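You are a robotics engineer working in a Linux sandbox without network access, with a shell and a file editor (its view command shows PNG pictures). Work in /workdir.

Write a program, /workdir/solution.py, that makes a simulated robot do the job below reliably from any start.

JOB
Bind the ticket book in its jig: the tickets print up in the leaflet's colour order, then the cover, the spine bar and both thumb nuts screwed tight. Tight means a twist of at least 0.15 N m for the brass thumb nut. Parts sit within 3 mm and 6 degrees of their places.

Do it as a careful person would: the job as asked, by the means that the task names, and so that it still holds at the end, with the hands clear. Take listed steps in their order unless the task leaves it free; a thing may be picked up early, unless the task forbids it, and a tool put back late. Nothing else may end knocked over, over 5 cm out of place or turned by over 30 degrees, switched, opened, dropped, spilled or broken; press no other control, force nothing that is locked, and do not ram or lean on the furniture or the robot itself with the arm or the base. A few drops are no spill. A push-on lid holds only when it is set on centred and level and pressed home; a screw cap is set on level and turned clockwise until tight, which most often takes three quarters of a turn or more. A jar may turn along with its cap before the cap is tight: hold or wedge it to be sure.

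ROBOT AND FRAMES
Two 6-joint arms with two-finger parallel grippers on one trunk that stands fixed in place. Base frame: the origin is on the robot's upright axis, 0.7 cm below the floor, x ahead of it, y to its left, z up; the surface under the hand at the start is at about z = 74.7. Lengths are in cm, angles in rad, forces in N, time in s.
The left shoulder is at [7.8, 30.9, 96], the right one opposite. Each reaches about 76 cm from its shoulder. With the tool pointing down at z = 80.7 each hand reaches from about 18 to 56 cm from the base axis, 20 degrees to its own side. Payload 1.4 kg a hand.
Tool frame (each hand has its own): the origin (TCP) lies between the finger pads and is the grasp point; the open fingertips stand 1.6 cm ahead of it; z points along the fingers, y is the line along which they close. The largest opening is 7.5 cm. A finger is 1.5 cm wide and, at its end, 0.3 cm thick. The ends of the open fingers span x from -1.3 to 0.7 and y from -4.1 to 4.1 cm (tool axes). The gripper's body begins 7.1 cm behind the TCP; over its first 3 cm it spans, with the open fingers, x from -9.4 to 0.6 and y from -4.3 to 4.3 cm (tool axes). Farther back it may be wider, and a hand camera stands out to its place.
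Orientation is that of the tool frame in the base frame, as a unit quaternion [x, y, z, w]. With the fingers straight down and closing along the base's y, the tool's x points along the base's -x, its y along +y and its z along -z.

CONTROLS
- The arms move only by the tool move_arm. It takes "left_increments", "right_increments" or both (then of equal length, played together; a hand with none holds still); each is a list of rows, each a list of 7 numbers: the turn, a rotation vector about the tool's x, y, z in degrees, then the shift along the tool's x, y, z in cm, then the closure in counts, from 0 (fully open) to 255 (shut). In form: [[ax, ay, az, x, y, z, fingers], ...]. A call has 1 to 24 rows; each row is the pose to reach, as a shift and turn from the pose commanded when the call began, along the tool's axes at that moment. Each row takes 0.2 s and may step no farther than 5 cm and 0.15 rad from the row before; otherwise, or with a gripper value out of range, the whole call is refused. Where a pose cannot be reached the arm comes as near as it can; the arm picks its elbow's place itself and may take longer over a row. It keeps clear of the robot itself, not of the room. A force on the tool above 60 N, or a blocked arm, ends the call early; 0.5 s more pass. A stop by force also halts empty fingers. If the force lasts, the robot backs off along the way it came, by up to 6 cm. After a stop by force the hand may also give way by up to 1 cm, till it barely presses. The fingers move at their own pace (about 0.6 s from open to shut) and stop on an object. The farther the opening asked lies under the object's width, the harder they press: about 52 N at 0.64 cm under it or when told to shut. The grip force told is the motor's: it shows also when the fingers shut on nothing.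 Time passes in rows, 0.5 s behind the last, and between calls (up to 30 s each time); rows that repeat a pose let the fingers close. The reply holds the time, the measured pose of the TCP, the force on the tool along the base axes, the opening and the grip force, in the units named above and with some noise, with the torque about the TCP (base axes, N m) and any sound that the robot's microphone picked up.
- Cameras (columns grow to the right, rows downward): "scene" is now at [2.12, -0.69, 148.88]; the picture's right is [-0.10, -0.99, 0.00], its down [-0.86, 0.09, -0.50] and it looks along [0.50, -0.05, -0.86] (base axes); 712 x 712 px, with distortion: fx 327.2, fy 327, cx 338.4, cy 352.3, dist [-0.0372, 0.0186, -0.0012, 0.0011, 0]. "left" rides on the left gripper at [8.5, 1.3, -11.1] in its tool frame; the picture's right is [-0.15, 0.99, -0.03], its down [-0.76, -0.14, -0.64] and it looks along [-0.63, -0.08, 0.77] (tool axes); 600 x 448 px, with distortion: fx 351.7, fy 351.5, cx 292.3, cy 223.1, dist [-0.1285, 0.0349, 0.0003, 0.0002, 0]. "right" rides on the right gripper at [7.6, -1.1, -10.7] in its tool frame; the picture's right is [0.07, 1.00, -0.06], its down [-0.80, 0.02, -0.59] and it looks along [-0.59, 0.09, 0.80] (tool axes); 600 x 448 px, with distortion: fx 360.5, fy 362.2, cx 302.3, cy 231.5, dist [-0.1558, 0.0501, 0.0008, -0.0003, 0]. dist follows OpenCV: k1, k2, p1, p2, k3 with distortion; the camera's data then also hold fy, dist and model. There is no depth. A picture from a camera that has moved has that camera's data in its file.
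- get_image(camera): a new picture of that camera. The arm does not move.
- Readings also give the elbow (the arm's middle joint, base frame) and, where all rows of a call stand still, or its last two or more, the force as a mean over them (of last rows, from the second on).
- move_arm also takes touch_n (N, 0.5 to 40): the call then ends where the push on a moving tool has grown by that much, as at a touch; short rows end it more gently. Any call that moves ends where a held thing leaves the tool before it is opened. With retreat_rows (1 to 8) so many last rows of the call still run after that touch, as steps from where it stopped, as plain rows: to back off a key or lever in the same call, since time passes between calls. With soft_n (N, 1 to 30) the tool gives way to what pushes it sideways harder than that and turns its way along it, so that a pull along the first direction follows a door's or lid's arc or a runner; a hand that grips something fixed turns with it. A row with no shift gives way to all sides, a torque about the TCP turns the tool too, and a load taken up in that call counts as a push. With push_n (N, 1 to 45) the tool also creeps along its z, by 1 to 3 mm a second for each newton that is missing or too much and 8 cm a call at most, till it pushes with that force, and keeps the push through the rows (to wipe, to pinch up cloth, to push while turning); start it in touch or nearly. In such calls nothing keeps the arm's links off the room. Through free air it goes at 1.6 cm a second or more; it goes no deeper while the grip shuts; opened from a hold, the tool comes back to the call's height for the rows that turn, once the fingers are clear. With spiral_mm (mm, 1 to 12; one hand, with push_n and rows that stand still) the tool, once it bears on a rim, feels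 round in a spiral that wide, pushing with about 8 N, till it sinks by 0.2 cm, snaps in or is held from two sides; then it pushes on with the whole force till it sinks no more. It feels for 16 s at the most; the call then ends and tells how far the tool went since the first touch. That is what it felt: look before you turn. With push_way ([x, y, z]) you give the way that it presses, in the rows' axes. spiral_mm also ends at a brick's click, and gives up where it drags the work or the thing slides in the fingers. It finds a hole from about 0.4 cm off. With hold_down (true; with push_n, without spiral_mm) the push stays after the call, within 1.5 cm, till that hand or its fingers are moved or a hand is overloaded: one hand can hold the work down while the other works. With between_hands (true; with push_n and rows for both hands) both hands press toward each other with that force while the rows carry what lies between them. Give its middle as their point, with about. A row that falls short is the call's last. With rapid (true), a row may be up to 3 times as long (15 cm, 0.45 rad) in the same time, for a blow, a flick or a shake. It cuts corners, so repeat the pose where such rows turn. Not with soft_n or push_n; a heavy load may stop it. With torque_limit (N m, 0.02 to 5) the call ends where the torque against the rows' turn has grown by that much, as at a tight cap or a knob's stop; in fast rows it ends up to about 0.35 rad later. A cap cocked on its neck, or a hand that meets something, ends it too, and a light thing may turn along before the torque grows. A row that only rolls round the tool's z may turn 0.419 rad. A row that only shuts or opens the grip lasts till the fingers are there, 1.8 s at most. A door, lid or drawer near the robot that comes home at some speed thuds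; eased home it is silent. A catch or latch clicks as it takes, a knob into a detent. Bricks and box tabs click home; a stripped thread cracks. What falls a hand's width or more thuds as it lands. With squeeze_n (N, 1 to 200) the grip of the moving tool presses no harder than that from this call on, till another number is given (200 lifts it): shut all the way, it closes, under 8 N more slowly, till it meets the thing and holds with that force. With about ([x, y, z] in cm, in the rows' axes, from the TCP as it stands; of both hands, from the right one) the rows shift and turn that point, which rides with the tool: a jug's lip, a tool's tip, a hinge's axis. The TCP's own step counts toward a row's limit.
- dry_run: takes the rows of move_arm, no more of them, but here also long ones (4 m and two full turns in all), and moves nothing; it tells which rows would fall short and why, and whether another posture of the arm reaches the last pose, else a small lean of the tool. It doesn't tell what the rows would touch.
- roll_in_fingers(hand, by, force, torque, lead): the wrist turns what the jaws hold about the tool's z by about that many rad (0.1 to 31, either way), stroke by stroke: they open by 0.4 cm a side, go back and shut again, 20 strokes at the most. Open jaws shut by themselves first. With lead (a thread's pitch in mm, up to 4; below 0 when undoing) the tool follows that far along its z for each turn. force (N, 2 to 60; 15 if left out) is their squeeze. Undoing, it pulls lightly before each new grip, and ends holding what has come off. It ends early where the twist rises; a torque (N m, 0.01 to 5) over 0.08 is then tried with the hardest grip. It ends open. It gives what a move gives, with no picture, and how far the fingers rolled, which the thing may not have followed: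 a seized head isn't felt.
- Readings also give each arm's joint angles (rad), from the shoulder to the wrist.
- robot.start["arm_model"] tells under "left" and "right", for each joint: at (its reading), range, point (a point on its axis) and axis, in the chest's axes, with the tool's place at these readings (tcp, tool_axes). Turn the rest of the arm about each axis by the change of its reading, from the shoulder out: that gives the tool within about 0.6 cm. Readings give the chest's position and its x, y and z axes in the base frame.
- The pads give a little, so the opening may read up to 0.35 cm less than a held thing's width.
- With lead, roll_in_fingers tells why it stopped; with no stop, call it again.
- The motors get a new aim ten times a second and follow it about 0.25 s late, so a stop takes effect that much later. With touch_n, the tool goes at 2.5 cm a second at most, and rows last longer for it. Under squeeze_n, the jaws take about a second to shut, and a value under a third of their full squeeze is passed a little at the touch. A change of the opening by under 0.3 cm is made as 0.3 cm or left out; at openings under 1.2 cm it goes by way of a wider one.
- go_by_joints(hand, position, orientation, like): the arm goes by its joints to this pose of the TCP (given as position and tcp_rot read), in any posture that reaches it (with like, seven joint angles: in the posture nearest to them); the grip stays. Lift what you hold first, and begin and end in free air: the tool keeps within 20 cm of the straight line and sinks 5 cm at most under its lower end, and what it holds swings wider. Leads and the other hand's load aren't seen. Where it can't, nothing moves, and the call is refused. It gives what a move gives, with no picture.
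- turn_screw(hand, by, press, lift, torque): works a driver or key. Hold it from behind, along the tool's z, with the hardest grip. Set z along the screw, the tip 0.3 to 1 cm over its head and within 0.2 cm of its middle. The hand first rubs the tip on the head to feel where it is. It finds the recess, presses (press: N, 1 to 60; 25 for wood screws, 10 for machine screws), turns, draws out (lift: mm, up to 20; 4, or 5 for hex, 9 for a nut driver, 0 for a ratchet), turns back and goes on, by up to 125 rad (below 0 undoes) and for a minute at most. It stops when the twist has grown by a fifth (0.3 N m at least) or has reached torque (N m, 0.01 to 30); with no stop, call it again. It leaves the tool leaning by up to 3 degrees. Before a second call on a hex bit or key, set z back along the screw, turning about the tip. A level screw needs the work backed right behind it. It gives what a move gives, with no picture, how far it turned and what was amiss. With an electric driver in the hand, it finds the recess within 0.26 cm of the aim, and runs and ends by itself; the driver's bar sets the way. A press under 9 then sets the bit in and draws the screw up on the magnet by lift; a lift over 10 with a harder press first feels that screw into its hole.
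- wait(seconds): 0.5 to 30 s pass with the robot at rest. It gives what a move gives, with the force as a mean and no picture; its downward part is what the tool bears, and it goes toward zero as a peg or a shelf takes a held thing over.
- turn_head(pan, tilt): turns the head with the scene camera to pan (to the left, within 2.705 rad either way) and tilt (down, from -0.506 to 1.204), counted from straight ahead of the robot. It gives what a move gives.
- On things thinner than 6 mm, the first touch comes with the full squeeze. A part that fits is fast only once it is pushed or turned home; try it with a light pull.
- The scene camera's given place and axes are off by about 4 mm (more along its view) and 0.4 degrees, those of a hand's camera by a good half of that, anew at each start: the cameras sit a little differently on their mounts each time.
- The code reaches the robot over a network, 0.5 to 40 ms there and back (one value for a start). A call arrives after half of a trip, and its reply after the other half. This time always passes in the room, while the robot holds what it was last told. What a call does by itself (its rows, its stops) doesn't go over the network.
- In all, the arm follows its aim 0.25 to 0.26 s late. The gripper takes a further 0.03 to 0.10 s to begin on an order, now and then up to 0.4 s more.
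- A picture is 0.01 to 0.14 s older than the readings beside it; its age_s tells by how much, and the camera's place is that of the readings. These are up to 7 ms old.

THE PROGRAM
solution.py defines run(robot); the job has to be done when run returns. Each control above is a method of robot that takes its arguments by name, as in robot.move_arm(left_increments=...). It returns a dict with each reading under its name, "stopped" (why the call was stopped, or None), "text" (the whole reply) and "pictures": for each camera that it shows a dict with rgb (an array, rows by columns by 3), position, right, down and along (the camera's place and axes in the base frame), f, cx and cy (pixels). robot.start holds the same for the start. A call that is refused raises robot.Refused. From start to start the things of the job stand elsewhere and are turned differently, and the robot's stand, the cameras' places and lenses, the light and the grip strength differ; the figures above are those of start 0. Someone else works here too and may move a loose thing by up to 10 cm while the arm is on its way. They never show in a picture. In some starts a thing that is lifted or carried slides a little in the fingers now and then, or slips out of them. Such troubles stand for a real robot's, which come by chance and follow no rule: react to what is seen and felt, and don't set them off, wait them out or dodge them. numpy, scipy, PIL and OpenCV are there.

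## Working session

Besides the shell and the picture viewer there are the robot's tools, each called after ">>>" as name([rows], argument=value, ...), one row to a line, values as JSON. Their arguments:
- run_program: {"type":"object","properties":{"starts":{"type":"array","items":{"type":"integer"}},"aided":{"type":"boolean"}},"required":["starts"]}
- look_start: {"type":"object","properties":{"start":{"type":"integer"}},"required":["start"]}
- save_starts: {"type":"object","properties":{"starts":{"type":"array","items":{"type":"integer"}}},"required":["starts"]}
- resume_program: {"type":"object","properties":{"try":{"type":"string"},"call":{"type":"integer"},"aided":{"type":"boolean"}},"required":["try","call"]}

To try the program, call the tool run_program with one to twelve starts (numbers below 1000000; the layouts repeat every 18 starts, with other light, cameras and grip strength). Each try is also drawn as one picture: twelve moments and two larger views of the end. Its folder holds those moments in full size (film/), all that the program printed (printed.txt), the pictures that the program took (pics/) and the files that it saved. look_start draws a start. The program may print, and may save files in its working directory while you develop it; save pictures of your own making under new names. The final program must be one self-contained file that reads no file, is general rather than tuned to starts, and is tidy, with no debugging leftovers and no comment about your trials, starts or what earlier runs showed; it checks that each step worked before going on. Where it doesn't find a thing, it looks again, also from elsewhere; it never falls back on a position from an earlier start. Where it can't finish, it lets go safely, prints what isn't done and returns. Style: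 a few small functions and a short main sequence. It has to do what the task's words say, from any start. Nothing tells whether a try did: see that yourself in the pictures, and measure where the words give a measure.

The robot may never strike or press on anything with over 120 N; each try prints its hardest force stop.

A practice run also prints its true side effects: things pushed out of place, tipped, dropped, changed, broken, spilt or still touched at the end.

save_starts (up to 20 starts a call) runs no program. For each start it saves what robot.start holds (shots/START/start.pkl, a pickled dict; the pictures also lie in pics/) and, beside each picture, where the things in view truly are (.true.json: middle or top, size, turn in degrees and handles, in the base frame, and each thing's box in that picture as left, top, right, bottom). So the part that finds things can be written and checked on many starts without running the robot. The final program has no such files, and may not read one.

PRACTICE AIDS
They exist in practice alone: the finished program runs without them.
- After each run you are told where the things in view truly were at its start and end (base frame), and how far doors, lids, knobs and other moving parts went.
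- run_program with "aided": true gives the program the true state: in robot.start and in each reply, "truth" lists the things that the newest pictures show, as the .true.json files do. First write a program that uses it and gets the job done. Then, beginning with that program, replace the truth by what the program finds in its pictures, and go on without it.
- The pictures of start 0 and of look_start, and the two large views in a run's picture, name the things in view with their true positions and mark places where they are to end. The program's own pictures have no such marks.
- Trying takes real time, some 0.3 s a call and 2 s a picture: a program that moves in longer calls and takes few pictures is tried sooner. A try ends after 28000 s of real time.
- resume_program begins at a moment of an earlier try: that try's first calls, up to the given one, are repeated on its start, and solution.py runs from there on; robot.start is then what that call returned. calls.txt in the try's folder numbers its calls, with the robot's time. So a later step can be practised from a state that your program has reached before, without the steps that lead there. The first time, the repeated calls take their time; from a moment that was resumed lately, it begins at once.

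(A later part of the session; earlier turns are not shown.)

```bash
cd /workdir; cat src/10_camera.py my/const0.py src/20_grid.py src/30_kin.py
```

```text
import cv2
import numpy as np
from scipy.optimize import least_squares, linear_sum_assignment
from scipy.spatial.transform import Rotation as Rot


# ---------------------------------------------------------------- poses and pictures

def turn(axis, degrees):
    return Rot.from_euler(axis, degrees, degrees=True).as_matrix()


def frame(rotation=np.eye(3), origin=(0, 0, 0)):
    pose = np.eye(4)
    pose[:3, :3], pose[:3, 3] = rotation, origin
    return pose


def inverse(pose):
    return frame(pose[:3, :3].T, -pose[:3, :3].T @ pose[:3, 3])


def apply(pose, points):
    return np.asarray(points, float) @ pose[:3, :3].T + pose[:3, 3]


def nudged(pose, twist):
    """The pose shifted by twist[:3] and turned about its own origin by twist[3:]."""
    return frame(Rot.from_rotvec(twist[3:]).as_matrix() @ pose[:3, :3], pose[:3, 3] + twist[:3])


def twist_between(start, goal):
    return np.r_[goal[:3, 3] - start[:3, 3], Rot.from_matrix(goal[:3, :3] @ start[:3, :3].T).as_rotvec()]


def unit(vectors):
    return vectors / np.maximum(np.linalg.norm(vectors, axis=-1, keepdims=True), 1e-9)


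def blur(image, sigma):
    return cv2.GaussianBlur(image, (0, 0), sigma)


def sample(image, pixels):
    """Interpolated values of an image at an array of pixels."""
    x = np.clip(pixels[..., 0], 0, image.shape[1] - 1.001)
    y = np.clip(pixels[..., 1], 0, image.shape[0] - 1.001)
    col, row = x.astype(int), y.astype(int)
    a, b = (x - col, y - row) if image.ndim == 2 else ((x - col)[..., None], (y - row)[..., None])
    return ((image[row, col] * (1 - a) + image[row, col + 1] * a) * (1 - b)
            + (image[row + 1, col] * (1 - a) + image[row + 1, col + 1] * a) * b)


class View:
    """A picture with its lens; `read` is the camera's pose as told, `pose` the one to project with."""

    def __init__(self, picture):
        self.rgb = np.ascontiguousarray(picture["rgb"])
        self.log = np.log(self.rgb.astype(np.float32) + 8)
        self.lens = np.array([[picture["f"], 0, picture["cx"]],
                              [0, picture.get("fy", picture["f"]), picture["cy"]], [0, 0, 1.0]])
        self.dist = np.array(picture.get("dist", np.zeros(5)), float)
        axes = np.array([picture["right"], picture["down"], picture["along"]], float).T
        self.read = frame(Rot.from_matrix(axes).as_matrix(), picture["position"])
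        self.pose = self.read
        self.free = np.ones(self.rgb.shape[:2], bool)

    def project(self, points):
        local = apply(inverse(self.pose), points)
        x, y = np.moveaxis(np.clip(local[..., :2] / np.maximum(local[..., 2:], 1e-3), -3, 3), -1, 0)
        k1, k2, p1, p2, k3 = self.dist
        r = np.minimum(x * x + y * y, 3.0)
        bent = np.stack([x * k + 2 * p1 * x * y + p2 * (r + 2 * x * x),
                         y * k + p1 * (r + 2 * y * y) + 2 * p2 * x * y], -1)
        return bent * self.lens.diagonal()[:2] + self.lens[:2, 2]

    def rays(self, pixels):
        """Unit rays through pixels, in the camera's own axes."""
        flat = cv2.undistortPointsIter(np.asarray(pixels, float).reshape(-1, 1, 2), self.lens, self.dist,
                                       None, None, (cv2.TERM_CRITERIA_COUNT, 12, 0))[:, 0]
        return unit(np.c_[flat, np.ones(len(flat))])

    def on_level(self, pixels, height):
        rays = self.rays(pixels) @ self.pose[:3, :3].T
        return self.pose[:3, 3] + rays * (height - self.pose[2, 3]) / np.minimum(rays[:, 2:], -1e-3)

    def sees(self, pixels, margin=2):
        rows, cols = self.free.shape
        inside = np.all((pixels >= margin) & (pixels <= [cols - 1 - margin, rows - 1 - margin]), -1)
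        return inside & self.free[np.clip(pixels[..., 1], 0, rows - 1).astype(int),
                                  np.clip(pixels[..., 0], 0, cols - 1).astype(int)]

    def from_above(self, image, centre, reach, step, height):
        """An image redrawn as a map of a level plane; also its points and which of them are seen."""
        axes = [c + np.arange(-round(r / step), round(r / step) + 1) * step for c, r in zip(centre, reach)]
        xs, ys = np.meshgrid(*axes, indexing="ij")
        points = np.stack([xs, ys, np.full_like(xs, height)], -1)
        pixels = self.project(points)
        return cv2.remap(image, pixels.astype(np.float32), None, cv2.INTER_LINEAR), points, self.sees(pixels)


def chroma(log_rgb):
    return log_rgb - log_rgb.mean(-1, keepdims=True)
BOARD=np.array([32.,80]); HEAVY_LINES=(0,0)
DOWN = np.diag([-1.0, 1.0, -1.0])
ARM_BASE = np.array([6.0, 30.0, 96.0])
ARM_LINKS = np.array([[2, 0, 0], [0, 0, 26.4], [24.5, 0, 6], [0, 0, -7.4], [0, 0, 0], [-4.4, 0, -16.63]])
np.set_printoptions(precision=2,suppress=True,linewidth=200)
BOARD_HEIGHT=75.0
SIZES = {"ticket": (5.2, 11.8, 0.2, 1.9), "cover": (5.4, 12.0, 0.25, 1.9), "bar": (1.4, 11.0, 0.8, 0), "nut": (1.8, 1.8, 1.0, 0)}
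POST_SPACING=7.2; HOLE_RADIUS=0.27; NOTCH_X=-0.65
COLOURS = {"red": (-3, 0.76, 0.0), "orange": (34, 0.82, 0.24), "yellow": (52, 0.72, 0.4), "green": (126, 0.38, 0.14),
           "blue": (-157, 0.48, 0.3), "purple": (-75, 0.31, 0.39), "pink": (-17, 0.25, 0.63),
           "cover": (34, 0.44, 0.24), "bar": (23, 0.44, -0.2), "nut": (45, 0.7, 0.14)}
FINGER = np.array([[-5.6, 0, -6.0], [-4.06, 0, -3.5], [-1.86, 0, 0], [-0.53, 0, 1.5], [0.54, 0, 1.5], [0.54, 0.31, 1.5],
                   [0.6, 0.47, 0], [0.6, 1.02, -2], [0.6, 2.3, -5], [0.6, 2.7, -7.2]])
SAG = np.array([0, 0, 0, 0.0008, 0, 0])
JOINT_RANGE = np.array([[-1.5, -1.4, -1.15, -3.0, -1.4, -2.03], [1.5, 2.0, 1.4, -0.06, 1.4, 2.03]])
KICKS = np.array([[0.013, 0.046, 0.034, 0.018, 0.02, 0.02], [0.013, 0.036, 0.026, 0.018, 0.02, 0.02]])
KICK_GAIN = np.array([2.2, 1.6, 1.4, 2.2, 2.2, 2.2])
SURPRISE = np.repeat([1.6, 0.07], 3)
TRAVEL_HEIGHT = 9.0
SURVEY = [(-10, 28, 14, -50, 0), (5, 26, 9, 10, -10), (-9, 8, 11, 20, 5), (4, 1, 12, 45, 0), (5, -1, 8.5, 90, -10)]


# ---------------------------------------------------------------- a hand camera's pose from the board's grid

def board_pixels(view):
    """Which pixels show the bare board, and the board's colour."""
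    rows, cols = view.free.shape
    coarse = np.stack(np.meshgrid(np.arange(4, cols, 8), np.arange(4, rows, 8)), -1).reshape(-1, 2)
    spots = view.on_level(coarse, 0)
    coarse = coarse[np.all(abs(spots[:, :2]) < BOARD / 2, 1) & view.sees(coarse)]
    if len(coarse) < 100:
        return np.zeros((rows, cols), bool), np.zeros(3)
    smooth = blur(view.log, 2.0)
    colours = smooth[coarse[:, 1], coarse[:, 0]]
    tints = chroma(colours)
    near = np.linalg.norm(tints[::5, None] - tints, axis=2) < 0.06
    colour = np.median(colours[near[near.sum(1).argmax()]], 0)
    bare = (np.linalg.norm(chroma(smooth - colour), axis=2) < 0.14) & view.free
    return cv2.erode(bare.astype(np.uint8), np.ones((5, 5))) > 0, colour


def line_points(view, bare):
    """Points on thin bright lines: their pixels, the lines' directions there and their strengths."""
    grey = blur(view.log.mean(2), 1.2)
    gx, gy = cv2.Sobel(grey, -1, 1, 0) / 8, cv2.Sobel(grey, -1, 0, 1) / 8
    xx, xy, yy = (cv2.Sobel(grey, -1, *order) / 4 for order in ((2, 0), (1, 1), (0, 2)))
    angle = 0.5 * np.arctan2(-2 * xy, yy - xx)
    bend = np.hypot((xx - yy) / 2, xy) - (xx + yy) / 2
    offset = (gx * np.cos(angle) + gy * np.sin(angle)) / np.maximum(bend, 1e-6)
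    a, b, c = (blur(product * bare, 2.5) for product in (gx * gx - gy * gy, 2 * gx * gy, gx * gx + gy * gy))
    across = 0.5 * np.arctan2(b, a)
    good = bare & (abs(offset) < 0.55) & (np.hypot(a, b) > 0.45 * c) & (np.cos(2 * (angle - across)) > 0.8)
    good[:4] = good[-4:] = good[:, :4] = good[:, -4:] = False
    row, col = np.nonzero(good & (bend > 2.0 * np.median(abs(bend[bare]))))
    angle, across = angle[row, col], across[row, col]
    pixels = np.c_[col, row] + offset[row, col, None] * np.c_[np.cos(angle), np.sin(angle)]
    return pixels, np.c_[-np.sin(across), np.cos(across)], bend[row, col]


def grid_rotation(rotation, normals):
    """Turns the camera till the lines run along the board's axes; tells which coordinate each line marks."""
    for width in (0.2, 0.15, 0.1, 0.1, 0.07, 0.07, 0.05, 0.05, 0.05):
        turned = normals @ rotation.T
        marks = abs(turned[:, :2]).argmax(1)
        along = np.eye(3)[1 - marks]
        error = (turned * along).sum(1)
        weight = 1 / (1 + (error / width) ** 2)
        step = np.linalg.lstsq(np.cross(turned, along) * weight[:, None], -error * weight, rcond=None)[0]
        rotation = Rot.from_rotvec(step).as_matrix() @ rotation
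    return rotation, marks, abs(error) < 0.15


def grid_offsets(pose, rays, marks):
    """For each line point: its place on the board, its angle off the nearest line, that angle's gradient."""
    rays = rays @ pose[:3, :3].T
    spots = pose[:3, 3] - rays * pose[2, 3] / rays[:, 2:]
    across, along = np.eye(3)[marks], np.eye(3)[1 - marks]
    to_line = spots + across * (np.round(spots) - spots) - pose[:3, 3]
    normals = unit(np.cross(to_line, along))
    gradient = np.c_[normals / np.linalg.norm(to_line, axis=1, keepdims=True), np.cross(rays, normals)]
    return spots, (normals * rays).sum(1), gradient


def grid_phase(pose, rays, marks):
    """The camera's height and its place within a cell, from the richest patch of lines."""
    rays = rays @ pose[:3, :3].T
    slopes = -rays[:, :2] / rays[:, 2:]
    near = np.linalg.norm(slopes[::25, None] - slopes, axis=2) * pose[2, 3] < 6
    richest = np.minimum(near @ (marks * 1.0), near @ (1.0 - marks)).argmax()
    heights = pose[2, 3] * np.linspace(0.8, 1.25, 180)
    waves = np.array([np.exp(2j * np.pi * np.outer(heights, slopes[near[richest] & (marks == k), k])).sum(1)
                      for k in (0, 1)])
    best = abs(waves).sum(0).argmax()
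    place = -np.angle(waves[:, best]) / (2 * np.pi)
    place += np.round(pose[:2, 3] - place)
    distance = np.linalg.norm(slopes - slopes[25 * richest], axis=1) * heights[best]
    return frame(pose[:3, :3], [*place, heights[best]]), distance


def heavy_line_scores(spots, marks, strength):
    """For each axis, how well each of the five possible shifts puts the heavy lines where they are printed."""
    scores = np.zeros((2, 5))
    for k in (0, 1):
        index, level = np.round(spots[marks == k, k]).astype(int), np.log(strength[marks == k])
        for shift in range(5):
            heavy = (index + shift - HEAVY_LINES[k]) % 5 == 0
            scores[k, shift] = (level[heavy] - level.mean()).sum() / (heavy.sum() + 20)
    return scores


def locate_on_grid(view, doubt):
    """Corrects view.pose, a guess good to about `doubt` cells, by the grid; tells whether that worked."""
    bare, view.board_colour = board_pixels(view)
    if bare.sum() < 5000:
        return False
    pixels, ways, strength = line_points(view, bare)
    if len(pixels) < 300:
        return False
    rays = view.rays(pixels)
    steep = rays @ view.pose[2, :3] < -0.5
    if steep.sum() < 300:
        return False
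    normals = unit(np.cross(rays, view.rays(pixels + ways)))[steep]
    rotation, marks, aligned = grid_rotation(view.pose[:3, :3], normals)
    rays, marks, strength = rays[steep][aligned], marks[aligned], strength[steep][aligned]
    if min(marks.sum(), (1 - marks).sum()) < 60:
        return False
    pose, distance = grid_phase(frame(rotation, view.pose[:3, 3]), rays, marks)
    for radius, width in ((6, 2), (6, 1.5), (8, 1.5), (11, 1.5), (15, 1.5), (20, 1), (40, 1), (40, 0.7), (40, 0.7)):
        spots, error, gradient = grid_offsets(pose, rays, marks)
        weight = (distance < radius) / (1 + (error * view.lens[0, 0] / width) ** 2)
        pose = nudged(pose, np.linalg.lstsq(gradient * weight[:, None], -error * weight, rcond=None)[0])
    hits = abs(error) * view.lens[0, 0] < 0.8
    view.debug = dict(n=len(hits), frac=hits.mean(), spots=spots, marks=marks, strength=strength, hits=hits)  # DEV
    if hits.mean() < 0.85 or min(marks[hits].sum(), (1 - marks[hits]).sum()) < 50:
        return False
    scores = heavy_line_scores(spots[hits], marks[hits], strength[hits])
    view.debug["scores"] = scores  # DEV
    shifts = np.arange(-3, 4)
    for k in (0, 1):
        cost = ((pose[k, 3] + shifts - view.pose[k, 3]) / doubt) ** 2 - 40 * scores[k, shifts % 5]
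        pose[k, 3] += shifts[cost.argmin()]
    view.pose = pose
    return True


# ---------------------------------------------------------------- the arms' geometry

def forward(side, q, with_jacobian=False):
    """The tool's pose for the joint angles q: swing, shoulder, elbow, wrist pitch, wrist yaw, roll."""
    rotation, point, columns = np.eye(3), ARM_BASE * [1, side, 1], []
    for angle, axis, link in zip(q, (2, 1, 1, 1, 0, 2), ARM_LINKS):
        columns.append((point, rotation[:, axis]))
        rotation = rotation @ cv2.Rodrigues(np.eye(3)[axis] * angle)[0]
        point = point + rotation @ link
    pose = frame(rotation @ DOWN, point)
    if not with_jacobian:
        return pose
    points, axes = np.array(columns).transpose(1, 0, 2)
    return pose, np.c_[np.cross(axes, point - points), axes].T


def backward(side, pose):
    """Joint angles for a tool pose, and how many cm of reach are left there."""
    rotation = pose[:3, :3] @ DOWN
    wrist = pose[:3, 3] - rotation @ ARM_LINKS[5] - ARM_BASE * [1, side, 1]
    swing = np.arctan2(wrist[1], wrist[0])
    rest = cv2.Rodrigues(np.array([0, 0, -swing]))[0] @ rotation
    pitch, yaw, roll = np.arctan2(rest[0, 2], rest[2, 2]), -np.arcsin(rest[1, 2]), np.arctan2(*rest[1, :2])
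    out = np.hypot(*wrist[:2]) - ARM_LINKS[0, 0] - ARM_LINKS[3, 2] * np.sin(pitch)
    up = wrist[2] - ARM_LINKS[3, 2] * np.cos(pitch)
    upper, fore, span = ARM_LINKS[1, 2], np.linalg.norm(ARM_LINKS[2]), np.hypot(out, up)
    bend = np.arccos(np.clip((span ** 2 - upper ** 2 - fore ** 2) / (2 * upper * fore), -1, 1))
    shoulder = np.arctan2(out, up) - np.arctan2(fore * np.sin(bend), upper + fore * np.cos(bend))
    elbow = bend - np.arctan2(ARM_LINKS[2, 0], ARM_LINKS[2, 2])
    return np.array([swing, shoulder, elbow, pitch - shoulder - elbow, yaw, roll]), upper + fore - span


def read_joints(reply, hand, side):
    """The joint readings, sharpened by the finer readings of the tool's pose."""
    told = reply[hand + "_joint angles"]
    q = (np.delete(told, 2) - np.array([0, 0, 1, 1, 1, 0]) * np.pi / 2) * [-side, 1, 1, 1, side, side]
    pose, jacobian = forward(side, q, True)
    read = frame(Rot.from_quat(reply[hand + "_tcp_rot"]).as_matrix(), reply[hand + "_position"])
    weight = np.array([0.06, 0.06, 0.06, 0.8, 0.8, 0.8])
    system = np.r_[jacobian * weight[:, None], np.eye(6)]
    return q + np.linalg.lstsq(system, np.r_[twist_between(pose, read) * weight, np.zeros(6)], rcond=None)[0]
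```

```bash
cd /workdir; cat src/40_board.py src/50_parts.py
```

```text
# ---------------------------------------------------------------- the board

class Board:
    """The board's frame, counted in cells of its grid: x away from the robot, y to the left, z up from its top."""

    def __init__(self, x, y, z, yaw, cell):
        self.values = np.array([x, y, z, yaw, cell])
        self.pose, self.cell = frame(turn("z", yaw), (x, y, z)), cell

    def from_base(self, pose):
        local = inverse(self.pose) @ pose
        return frame(local[:3, :3], local[:3, 3] / self.cell)

    def to_base(self, pose):
        return self.pose @ frame(pose[:3, :3], pose[:3, 3] * self.cell)


def best_on_lattice(score, centre, reach, counts, rounds):
    """The best of a lattice of candidates, which is laid ever finer round the best so far."""
    centre, reach, counts = np.array(centre, float), np.array(reach, float), np.array(counts)
    for _ in range(rounds):
        axes = [c + r * np.linspace(-1, 1, n) for c, r, n in zip(centre, reach, counts)]
        lattice = np.stack(np.meshgrid(*axes), -1).reshape(-1, len(axes))
        scores = np.concatenate([score(batch) for batch in np.array_split(lattice, len(lattice) // 2000 + 1)])
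        centre, reach, counts = lattice[scores.argmax()], 2.6 * reach / (counts - 1), np.full(len(axes), 7)
    return centre, scores.max()


def find_board(view):
    """Finds the grey board on the wooden table in a scene picture, or None."""
    view.pose = view.read
    warmth, _, _ = view.from_above(view.log[..., 0] - view.log[..., 2], (50, 0), (60, 100), 0.25, BOARD_HEIGHT)
    t = np.linspace(-0.95, 0.95, 12)
    rim = np.concatenate([np.c_[np.full(12, s), t][:, ::flip] for flip in (1, -1) for s in (1, -1)])
    outward = np.trunc(rim) @ [1, 1j]
    rim = rim * BOARD / 2 @ [1, 1j]

    def contrast(candidates, gap):
        x, y, yaw, cell = candidates.T[..., None]
        outer, inner = (4 * (x + 10 + 1j * (y + 100) + np.exp(1j * np.radians(yaw)) * (rim * cell + g * outward))
                        for g in (gap, -gap))
        outer, inner = (sample(warmth, np.stack([z.imag, z.real], -1)) for z in (outer, inner))
        return np.clip(outer - inner, -0.1, 0.45).mean(1)

    rough, _ = best_on_lattice(lambda c: contrast(c, 2.2), (45, 0, 0, 0.96), (18, 26, 24, 0.04), (19, 27, 17, 3), 2)
    (x, y, yaw, cell), score = best_on_lattice(lambda c: contrast(c, 0.5), rough, (1.6, 2, 2, 0.04), (9,) * 4, 3)
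    return Board(x, y, BOARD_HEIGHT, yaw, cell) if score > 0.15 else None


# ---------------------------------------------------------------- finding parts in pictures

class Part:
    """A flat part. Its frame lies in the middle of its top face, y along it, x toward its holes."""

    def __init__(self, name, kind, colour):
        self.name, self.kind, self.colour = name, kind, np.array(colour, float)
        self.width, self.length, self.thick, hole_x = SIZES[kind]
        self.pose = None
        angles = np.linspace(0, 2 * np.pi, 48, endpoint=False)
        circle = np.c_[np.cos(angles), np.sin(angles), 0 * angles]
        if kind == "nut":
            self.holes = np.zeros((1, 3))
            rim, outward, self.plain = circle * self.width / 2, circle, circle[::2] * 0.58
        else:
            self.holes = np.array([[hole_x, -POST_SPACING / 2, 0], [hole_x, POST_SPACING / 2, 0]])
            along = np.linspace(-1, 1, 28) * (self.length / 2 - 0.4)
            across = [x for x in np.linspace(-1, 1, 14) * (self.width / 2 - 0.3)
                      if kind != "ticket" or abs(x - NOTCH_X) > 0.75]
            rim = np.array([p for s in (1, -1) for p in [[s * self.width / 2, y, 0] for y in along]
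                            + [[x, s * self.length / 2, 0] for x in across]])
            outward = np.trunc(rim / [self.width, self.length, 1] * 2.001)
            self.plain = np.array([[hole_x, y, 0] for y in along if abs(abs(y) - POST_SPACING / 2) > 0.6])
        ring = circle[::3]
        self.rim = np.concatenate([rim] + [hole + ring * HOLE_RADIUS for hole in self.holes])
        self.outward = np.concatenate([outward] + [-ring] * len(self.holes))
        self.on_hole = np.arange(len(self.rim)) >= len(rim)

    def distance(self, points):
        """How far points, given in the part's frame, lie outside its outline."""
        if self.kind == "nut":
            return np.hypot(points[..., 0], points[..., 1]) - self.width / 2
        return np.maximum(abs(points[..., 0]) - self.width / 2, abs(points[..., 1]) - self.length / 2)


def describe_colour(relative):
    """Hue (degrees), saturation and brightness of log colours taken relative to a grey."""
    a, b = relative @ np.array([2, -1, -1]) / 6 ** 0.5, relative @ np.array([0, 1, -1]) / 2 ** 0.5
    return np.stack([np.degrees(np.arctan2(b, a)), np.hypot(a, b), relative.mean(-1)], -1)


def colour_gap(colours, wanted):
    hue = (colours[..., 0] - wanted[0] + 180) % 360 - 180
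    saturation = np.log((colours[..., 1] + 0.02) / wanted[1])
    return np.hypot(hue / (8 + 2.5 / wanted[1]), saturation / 0.45)


def ramp(values, low, high):
    return np.clip((values - low) / (high - low), 0, 1)


def silhouette(view, part, pose):
    """The points of a part's outline as this camera sees it, and how sharply each can be told."""
    eye = apply(inverse(pose), view.pose[:3, 3])
    foot = part.rim - [0, 0, part.thick]
    side = np.linalg.norm(np.cross(unit(part.rim - eye), unit(foot - eye)), axis=1) * view.lens[0, 0]
    side *= np.maximum((unit((eye - part.rim) * [1, 1, 0]) * part.outward).sum(1), 0) * ~part.on_hole
    if part.thick > 0.5:
        return np.where(side[:, None] > 0, foot, part.rim), np.where(side > 0, 0.5, 1.0)
    return part.rim, 1 / (1 + (side / 1.5) ** 2)


def find_edges(view, part, pose, points, reach):
    """Looks across each outline point for the place where the part's colour ends."""
    pixels = view.project(apply(pose, points))
    along = unit(view.project(apply(pose, points + 0.01 * np.cross(part.outward, [0, 0, 1]))) - pixels)
    normals = np.c_[along[:, 1], -along[:, 0]]
    steps = np.arange(-reach - 3, reach + 3.1, 0.5)
    lines = pixels[:, None] + steps[:, None] * normals[:, None]
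    profile = np.mean([sample(view.rgb, lines + shift * along[:, None]) for shift in (-1, 0, 1)], 0)
    plain = view.project(apply(pose, part.plain))
    plain = plain[view.sees(plain)] if view.sees(plain).any() else plain
    off = np.log(profile + 8) - np.median(sample(view.log, plain), 0)
    alike = 1 / (1 + (np.linalg.norm(chroma(off), axis=2) / (0.3 if part.kind == "nut" else 0.12)) ** 2)
    change = np.linalg.norm(profile[:, 4:] - profile[:, :-4], axis=2)
    if part.thick > 0.5:
        tint_change = 150 * np.linalg.norm(chroma(off[:, 4:] - off[:, :-4]), axis=2)
        change = np.where(part.on_hole[:, None], change, np.hypot(0.3 * change, tint_change))
    ends = np.where(part.on_hole[:, None], 1.0, 1.15 - alike[:, 12:])
    merit = np.sqrt(change[:, 4:-4]) * alike[:, 1:-11] * ends / (1 + 0.5 * (steps[6:-6] / reach) ** 2)
    window = merit.argmax(1)[:, None] + np.arange(9)
    peak = np.take_along_axis(change, window, 1)
    mass = np.maximum(peak - 0.6 * peak.max(1, keepdims=True), 1e-6)
    found = pixels + normals * ((steps[2:-2][window] * mass).sum(1) / mass.sum(1))[:, None]
    inside = np.take_along_axis(alike, window[:, :1], 1)[:, 0]
    return found, normals, view.sees(pixels, 4), ramp(peak.max(1), 5, 16) * ramp(inside, 0.1, 0.4)


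def fit_part(view, part, guess, freedom, reaches=(9, 5, 3, 2)):
    """Fits a part's pose to a picture. `freedom` bounds each shift and turn along the part's own axes.

    Gives the pose and, for each outline point, 1 where it lies on an edge, 0 where not, NaN where hidden."""
    state, spread = np.zeros(7), np.r_[freedom, 0.3]

    def posed(values):
        return guess @ nudged(np.eye(4), values[:6])

    for reach in reaches:
        points, sharp = silhouette(view, part, posed(state))
        found, normals, seen, clear = find_edges(view, part, posed(state), points, reach)

        def misfit(values):
            return ((view.project(apply(posed(values), points)) - found) * normals).sum(1) + values[6]

        slopes = np.array([misfit(state + 1e-4 * e) - misfit(state) for e in np.eye(7)]).T * 1e4
        for width in (reach, reach / 2, reach / 3, reach / 4):
            error = misfit(state)
            weight = seen * clear * sharp / (1 + (error / width) ** 2)
            state += np.linalg.lstsq(np.r_[slopes * weight[:, None], np.diag(1 / spread)],
                                     -np.r_[error * weight, state / spread], rcond=None)[0]
    view.fit = dict(found=found, error=misfit(state), weight=weight, bias=state[6])  # DEV
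    return posed(state), np.where(seen, (abs(misfit(state)) * sharp < 1.0) & (clear > 0.3), np.nan)


def support(agreement):
    """The share of the visible outline points that lie on an edge; small where few are visible."""
    return np.nansum(agreement) / max(np.isfinite(agreement).sum(), 0.35 * len(agreement))
```

```bash
cd /workdir; cat src/60_arm.py my/e1.py my/devlib.py my/exp.sh
```

```text
# ---------------------------------------------------------------- moving and looking with one arm

class Trouble(Exception):
    """A step has not worked."""


def finger_outline(opening):
    """The outlines of the two fingers in the tool frame."""
    return [(FINGER + [0, opening / 2, 0]) * [1, sign, 1] for sign in (1, -1)]


class Arm:
    """One arm. Poses handed in and out are true tool poses in the board's frame."""

    def __init__(self, robot, hand, board):
        self.robot, self.hand, self.board = robot, hand, board
        self.side = 1 if hand == "left" else -1
        self.note(robot.start)
        self.command = forward(self.side, self.q)
        self.closure = 0
        self.mount = None
        self.offsets, self.residue = np.zeros(6), np.zeros(6)
        self.kicks = KICKS.copy()

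    def note(self, reply):
        self.reply = reply
        self.q = read_joints(reply, self.hand, self.side)
        self.opening = reply[self.hand + "_grip_width"]

    def true_pose(self, q, offsets):
        sag = -SAG * forward(self.side, q, True)[1][2]
        return forward(self.side, q + offsets + sag)

    def tool(self, q=None):
        return nudged(self.board.from_base(self.true_pose(self.q if q is None else q, self.offsets)), self.residue)

    def joints_for(self, pose):
        q = backward(self.side, self.board.to_base(nudged(pose, -self.residue)))[0] - self.offsets
        return q + SAG * forward(self.side, q, True)[1][2]

    def room(self, pose):
        """How far inside its reach and its joints' ranges the arm is at a pose; below 0 it can't get there."""
        q, reach = backward(self.side, self.board.to_base(pose))
        q = q - self.offsets
        return min(reach - 0.3, 20 * np.min(q - JOINT_RANGE[0]), 20 * np.min(JOINT_RANGE[1] - q))

    def play(self, path, **options):
        """Plays joint positions, one a row; a row that is too long is split."""
        poses = [self.command]
        for q in path:
            step = twist_between(poses[-1], forward(self.side, q))
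            count = int(max(np.linalg.norm(step[:3]) / 4.8, np.linalg.norm(step[3:]) / 0.145)) + 1
            poses += [nudged(poses[-1], step * (i + 1) / count) for i in range(count)]
        for first in range(1, len(poses), 20):
            steps = [inverse(self.command) @ pose for pose in poses[first:first + 20]]
            rows = [np.r_[Rot.from_matrix(step[:3, :3]).as_rotvec(degrees=True), step[:3, 3]].tolist()
                    + [self.closure] for step in steps]
            self.note(self.robot.move_arm(**{self.hand + "_increments": rows}, **options))
            self.command = poses[first:first + 20][-1]
            if self.reply["stopped"]:
                self.command = forward(self.side, self.q)
                dev("stopped", self.reply["stopped"])  # DEV
                return False
        return True

    def glide(self, *poses, stride=3.5):
        """Goes through poses by the joints, without sinking between them."""
        path = [self.q]
        for pose in poses:
            start, goal = path[-1], self.joints_for(pose)
            ends = [forward(self.side, q) for q in (start, goal)]
            step = twist_between(*ends)
            count = int(max(np.linalg.norm(step[:3]) / stride, np.linalg.norm(step[3:]) / 0.125)) + 1
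            for share in np.arange(1, count + 1) / count:
                q = start + share * (goal - start)
                pose, jacobian = forward(self.side, q, True)
                q[1] += max(ends[0][2, 3] + share * step[2] - pose[2, 3], 0) / jacobian[2, 1]
                path.append(q)
        if not self.play(path[1:] + path[-1:]):
            raise Trouble(f"the {self.hand} arm was stopped: {self.reply['stopped']}")

    def kick(self, step):
        """Moves joints by a small step: a brief overshoot of the command gets each past its friction."""
        before, way = self.q, np.sign(step)
        slots = (way > 0).astype(int), np.arange(6)
        push = np.minimum(abs(step) * KICK_GAIN, abs(step) + 0.015) + self.kicks[slots]
        if not self.play([before + way * push, before + step]):
            raise Trouble(f"the {self.hand} arm was stopped: {self.reply['stopped']}")
        dev_kick(self, step, way * push, self.q - before)  # DEV
        short = np.clip(way * (before + step - self.q), -0.004, 0.004) * (abs(step) < 0.015)
        self.kicks[slots] = np.clip(self.kicks[slots] + 0.7 * short, 0.4 * KICKS[slots], 2 * KICKS[slots])

    def settle(self, pose, slack, tries=10):
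        """Brings the tool to within `slack` of a nearby pose, with as few joints as will do."""
        for _ in range(tries):
            error = twist_between(self.tool(), pose) / slack
            if abs(error).max() < 1:
                return True
            slopes = np.kron(np.eye(2), self.board.pose[:3, :3].T) @ forward(self.side, self.q, True)[1]
            slopes /= np.array(slack)[:, None]
            for joints in ([3, 4, 5], [2, 3, 4, 5], [1, 3, 4, 5], [0, 3, 4, 5], [1, 2, 3, 4, 5], list(range(6))):
                step = np.zeros(6)
                step[joints] = np.linalg.lstsq(slopes[:, joints], error, rcond=None)[0]
                if abs(error - slopes @ step).max() < 0.8:
                    break
            if abs(step).max() > 0.04:
                step = self.joints_for(pose) - self.q
            self.kick(step * (abs(slopes * step).max(0) > 0.25))
        return False

    def grip(self, opening, squeeze):
        self.closure = int(round(255 * np.clip(1 - opening / 7.5, 0, 1)))
        self.play([self.q] * 3, squeeze_n=squeeze)

    def camera_in_tool(self):
        return frame(self.mount[:3, :3], self.mount[:3, 3] / self.board.cell)

    def snap(self):
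        return View(self.robot.get_image(camera=self.hand)["pictures"][self.hand])

    def hide_gripper(self, view):
        """Marks the pixels that show the gripper itself."""
        view.pose = self.mount
        mask = np.zeros(view.free.shape, np.uint8)
        body = np.array([[0.7, y, z] for z, way in ((-7.0, 1), (-9.5, -1)) for y in way * np.linspace(-6, 6, 13)])
        for outline in finger_outline(self.opening) + [body]:
            cv2.fillPoly(mask, [np.round(view.project(outline)).astype(np.int32)], 1)
        view.free = cv2.dilate(mask, np.ones((9, 9))) == 0

    def look(self):
        """A picture from this hand, placed by the grid; it also corrects where the tool is taken to be."""
        view = self.snap()
        self.hide_gripper(view)
        expected = view.pose = self.tool() @ self.camera_in_tool()
        view.placed = locate_on_grid(view, 0.6) and np.all(abs(twist_between(expected, view.pose)) < SURPRISE)
        if view.placed:
            modelled = self.board.from_base(self.true_pose(self.q, self.offsets))
            self.residue = twist_between(modelled, view.pose @ inverse(self.camera_in_tool()))
        else:
            view.pose = expected
        dev_view(self, view, expected)  # DEV
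        return view


# ---------------------------------------------------------------- calibration

def mount_by_fingers(views, mount):
    """Corrects the camera's place on the hand by where the open fingers show in its pictures."""
    points, ways = [], []
    for outline in finger_outline(7.5):
        for start, end, count in zip(outline[1:], outline[2:], (24, 8, 2, 2, 8, 12, 24)):
            points += [start + (end - start) * (i + 0.5) / count for i in range(count)]
            ways += [end - start] * count
    view, points = views[0], np.array(points)
    view.pose = mount
    across = unit(view.project(points + 0.01 * np.array(ways)) - view.project(points))[:, ::-1] * [1, -1]
    images = [blur(v.rgb.astype(np.float32), 0.6) for v in views]

    def contrast(shifts):
        pixels = view.project(points + shifts[:, None])
        return sum(np.sqrt(np.linalg.norm(sample(image, pixels + across) - sample(image, pixels - across), axis=2))
                   for image in images).mean(1)

    shift, _ = best_on_lattice(contrast, (0, 0, 0), (0.7, 0.45, 0.8), (15, 13, 15), 3)
    return frame(mount[:3, :3], mount[:3, 3] - shift)


def match_overview(view, overview):
    """The grid repeats every five cells: moves view.pose to where the picture agrees best with the overview."""
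    colourful = [np.minimum(np.linalg.norm(chroma(blur(v.log, 1.0) - v.board_colour), axis=2), 0.4)
                 for v in (view, overview)]
    values, points, seen = view.from_above(colourful[0], (0, 0), BOARD / 2 + 3, 0.5, 0.8)
    shifts = [np.array([x, y, 0]) for x in (0, -5, 5) for y in (0, -5, 5)]
    errors = [np.mean(abs(values[seen] - sample(colourful[1], overview.project(points[seen] + shift))))
              for shift in shifts]
    view.pose = frame(view.pose[:3, :3], view.pose[:3, 3] + shifts[np.argmin(errors)])


def hand_pose(place, yaw, lean=0.0, tip=0.0):
    """A tool pose with the fingers down, turned by yaw, leant about their closing line and tipped across it."""
    return frame(turn("z", yaw) @ turn("x", tip) @ turn("y", lean) @ DOWN, place)


def within_reach(arm, pose):
    """The pose, drawn in toward the arm's shoulder as far as it has to be."""
    shoulder = arm.board.from_base(frame(origin=ARM_BASE * [1, arm.side, 1]))[:3, 3] + [22, 0, 0]
    for _ in range(40):
        if arm.room(pose) > 0.5:
            break
        pose = frame(pose[:3, :3], pose[:3, 3] + unit((shoulder - pose[:3, 3]) * [1, 1, 0]))
    return pose


def park(arm):
    """Takes the hand up and aside, out of the way of the other arm and of the scene camera."""
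    home = arm.board.from_base(frame(DOWN, (24, 0.7 * arm.board.values[1] + 37 * arm.side, 96)))
    if np.linalg.norm(twist_between(arm.tool(), home)[:3]) > 3:
        arm.glide(raised(arm.tool(), TRAVEL_HEIGHT), home, stride=4.2)


def raised(pose, height):
    return frame(pose[:3, :3], (*pose[:2, 3], max(pose[2, 3], height)))


def survey(arm, overview):
    """Looks at the arm's half of the board from several poses; gives joint readings and the views placed."""
    shots = []
    for x, y, z, yaw, lean in SURVEY:
        arm.glide(within_reach(arm, hand_pose((x, arm.side * y, z), -arm.side * yaw, lean)))
        arm.play([arm.q])
        shots.append((arm.q, arm.snap()))
    park(arm)
    mounts = np.array([inverse(forward(arm.side, q)) @ view.read for q, view in shots])
    mount = frame(Rot.from_matrix(mounts[:, :3, :3]).mean().as_matrix(), mounts[:, :3, 3].mean(0))
    arm.mount = mount_by_fingers([view for _, view in shots], mount)
    placed = []
    for q, view in shots:
        arm.hide_gripper(view)
        view.pose = arm.tool(q) @ arm.camera_in_tool()
        if locate_on_grid(view, 2.0):
            match_overview(view, overview)
            placed.append((q, view))
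    if len(placed) < 2:
        raise Trouble(f"the {arm.hand} camera can't make out the board's grid")
    return placed


def calibrate(arms, surveys):
    """Fits the board's pose and size and each joint's zero error to the surveys."""
    first = arms[0].board.values

    def misfit(values):
        board, errors = Board(*values[:5]), []
        for arm, shots, offsets in zip(arms, surveys, values[5:].reshape(2, 6)):
            errors += [twist_between(board.from_base(arm.true_pose(q, offsets) @ arm.mount), view.pose)
                       for q, view in shots]
        return np.r_[np.ravel(errors / np.repeat([0.11, 0.004], 3)), values[5:] / 0.03,
                     (values[:5] - first) / [0.8, 0.7, 0.8, 0.6, 0.015]]

    fit = least_squares(misfit, np.r_[first, np.zeros(12)], loss="soft_l1", f_scale=2, x_scale="jac")
    dev("calibrated", fit.x[:4], round(fit.x[4], 4), [len(s) for s in surveys], "rms", fit.fun[:-17].std().round(2), abs(fit.fun).max().round(1))  # DEV
    for arm, offsets in zip(arms, fit.x[5:].reshape(2, 6)):
        arm.board, arm.offsets = Board(*fit.x[:5]), offsets
FINE=np.array([.03,.03,.1,.015,.015,.006]); MID=np.array([.12,.12,.12,.015,.015,.02])
def setup(robot):
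    ov=View(robot.start['pictures']['scene']); board=find_board(ov)
    arms=[Arm(robot,h,board) for h in('left','right')]
    for a in arms: park(a)
    ov=View(robot.get_image(camera='scene')['pictures']['scene']); board=find_board(ov)
    for a in arms: a.board=board
    ov.pose=board.from_base(ov.read); ov.board_colour=board_pixels(ov)[1]
    calibrate(arms,[survey(a,ov) for a in arms]); return arms
def up(p,d): return nudged(p,np.array([0,0,d,0,0,0.]))
def run(robot):
  robot=dev_start(robot)
  try:
    arms=setup(robot); s=arms[0].board.cell
    for name,arm,sq,off in (('pink',arms[1],8,0),('green',arms[1],20,.1),('purple',arms[0],50,.15),('blue',arms[0],12,.2)):
        part=Part(name,'ticket',COLOURS[name]); P=truth_of(arm.board,name)[0][0]; P[2,3]=1.0
        G=hand_pose((0,0.25*arm.side,-.75+1.55/s),-90*arm.side)
        arm.glide(raised(P@G,9),up(P@G,2.5)); arm.settle(up(P@G,2.5),MID*3)
        v=arm.look(); P,ag=fit_part(v,part,P,[1,1,1e-4,1e-5,1e-5,.2]); dev(name,'seen',support(ag),deg(v.surprise)); dev_mark(part,P)
        arm.glide(up(P@G,.4)); ok=arm.settle(P@G,MID); v=arm.look(); dev('down',ok,deg(twist_between(P@G,arm.tool()))); arm.settle(P@G,MID)
        arm.grip(0,sq); dev('grip',arm.opening,arm.reply[arm.hand+'_gripper_force']); arm.grip(0,sq); dev('grip',arm.opening,arm.reply[arm.hand+'_gripper_force'])
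        v=arm.look(); P,ag=fit_part(v,part,P,[1,1,1,.1,.1,.2]); H=inverse(arm.tool())@P; dev('held',support(ag),P[2],deg(twist_between(inverse(G),H))); dev_mark(part,P)
        goal=frame(origin=(5+off,0,4.2+.2+.2))
        arm.glide(raised(arm.tool(),8),raised(goal@inverse(H),8),up(goal,.6)@inverse(H))
        for i in range(6):
            ok=arm.settle(up(goal,.5*(i==0))@inverse(H),FINE if i else MID*2)
            v=arm.look(); P,ag=fit_part(v,part,arm.tool()@H,[1,1,1,.1,.1,.2],(5,3,2)); H2=inverse(arm.tool())@P; e=twist_between(goal,P); dev_mark(part,P)
            dev('hover',ok,round(support(ag),2),deg(e),'slip',deg(twist_between(H,H2)),'surprise',deg(v.surprise)); H=H2
            if i and np.all(abs(e)<FINE*1.3): break
        for i in range(3):
            arm.settle(up(goal,-.6-.6*i)@inverse(H),MID*1.5,3)
            v=arm.look(); P,ag=fit_part(v,part,arm.tool()@H,[1,1,1,.1,.1,.2]); H2=inverse(arm.tool())@P; dev_mark(part,P)
            dev('lower',round(support(ag),2),deg(twist_between(goal,P)),'slip',deg(twist_between(H,H2)),arm.reply[arm.hand+'_contact_force'])
        arm.grip(arm.opening+.8,sq); arm.glide(up(arm.tool(),4)); arm.look(); dev('end',truth_of(arm.board,name)[0][1]); arm.closure=0
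        if name in('green','blue'): park(arm)
    robot.get_image(camera='scene')
  finally: dev_end()

import pickle, time
np.set_printoptions(precision=2, suppress=True, linewidth=200)
DEV = dict(views=[], kicks=[], robot=None, calls=0, t0=time.time(), out=open("dev.txt", "w"), truth=None)
def dev(*a):
    print(f"[{DEV['calls']}]", *a, file=DEV["out"], flush=True)
def dev_kick(arm, step, push, moved):
    DEV["kicks"].append((arm.hand, step, push, moved, arm.q))
def dev_view(arm, view, expected):
    tw = twist_between(expected, view.pose)
    if not view.placed: dev("  view NOT placed", getattr(view, "debug", {}).get("frac"))
    view.call = DEV["calls"]; view.surprise = tw
    DEV["views"].append(dict(call=DEV["calls"], hand=arm.hand, pic=DEV["pic"], pose=view.pose, placed=view.placed, mount=arm.mount, opening=arm.opening,
                             board=arm.board.values, tool=arm.tool(), q=arm.q, offsets=arm.offsets, truth=DEV["truth"], colour=view.board_colour, marks=[]))
def dev_mark(part, pose):
    if DEV["views"]: DEV["views"][-1]["marks"].append((part.name, pose))
def deg(tw): return np.r_[tw[:3], np.degrees(tw[3:])]
class Spy:
    def __init__(s, robot):
        s.r = robot; s.start = robot.start; s.Refused = robot.Refused; DEV["truth"] = robot.start.get("truth")
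    def __getattr__(s, name):
        def call(**k):
            r = getattr(s.r, name)(**k); DEV["calls"] += 1
            if r.get("truth"): DEV["truth"] = r["truth"]
            if name == "get_image": DEV["pic"] = {a: b for a, b in r["pictures"][k["camera"]].items() if a != "rgb"}
            for key in r:
                if "sound" in key or "heard" in key: dev("  SOUND", r[key])
            return r
        return call
def truth_of(board, name):
    out = []
    for x in DEV["truth"] or []:
        n = x["name"].split()
        if (n[0] if "gift" in n else n[-1]) == name:
            P = frame(turn("z", x["yaw"] + 90), x["centre"]); out.append((DEV["true_board"].from_base(P), x))
    return out
def dev_start(robot):
    b = [x for x in robot.start.get("truth") or [] if "project" in x["name"]]
    if b:
        b = b[0]; sc = b["size"][0] / 80
        DEV["true_board"] = Board(*b["centre"][:2], b["foot_top_z"][0] + sc, b["yaw"] + 90, sc); dev("true board", DEV["true_board"].values, sc)
    return Spy(robot)
def dev_end():
    dev("real time", round(time.time() - DEV["t0"]), "cpu", round(time.process_time()))
    pickle.dump(dict(views=DEV["views"], kicks=DEV["kicks"]), open("log.pkl", "wb"))
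#!/bin/bash
cd /workdir; cat src/10_camera.py my/const0.py src/[2-6]*.py my/devlib.py $1 > solution.py
```

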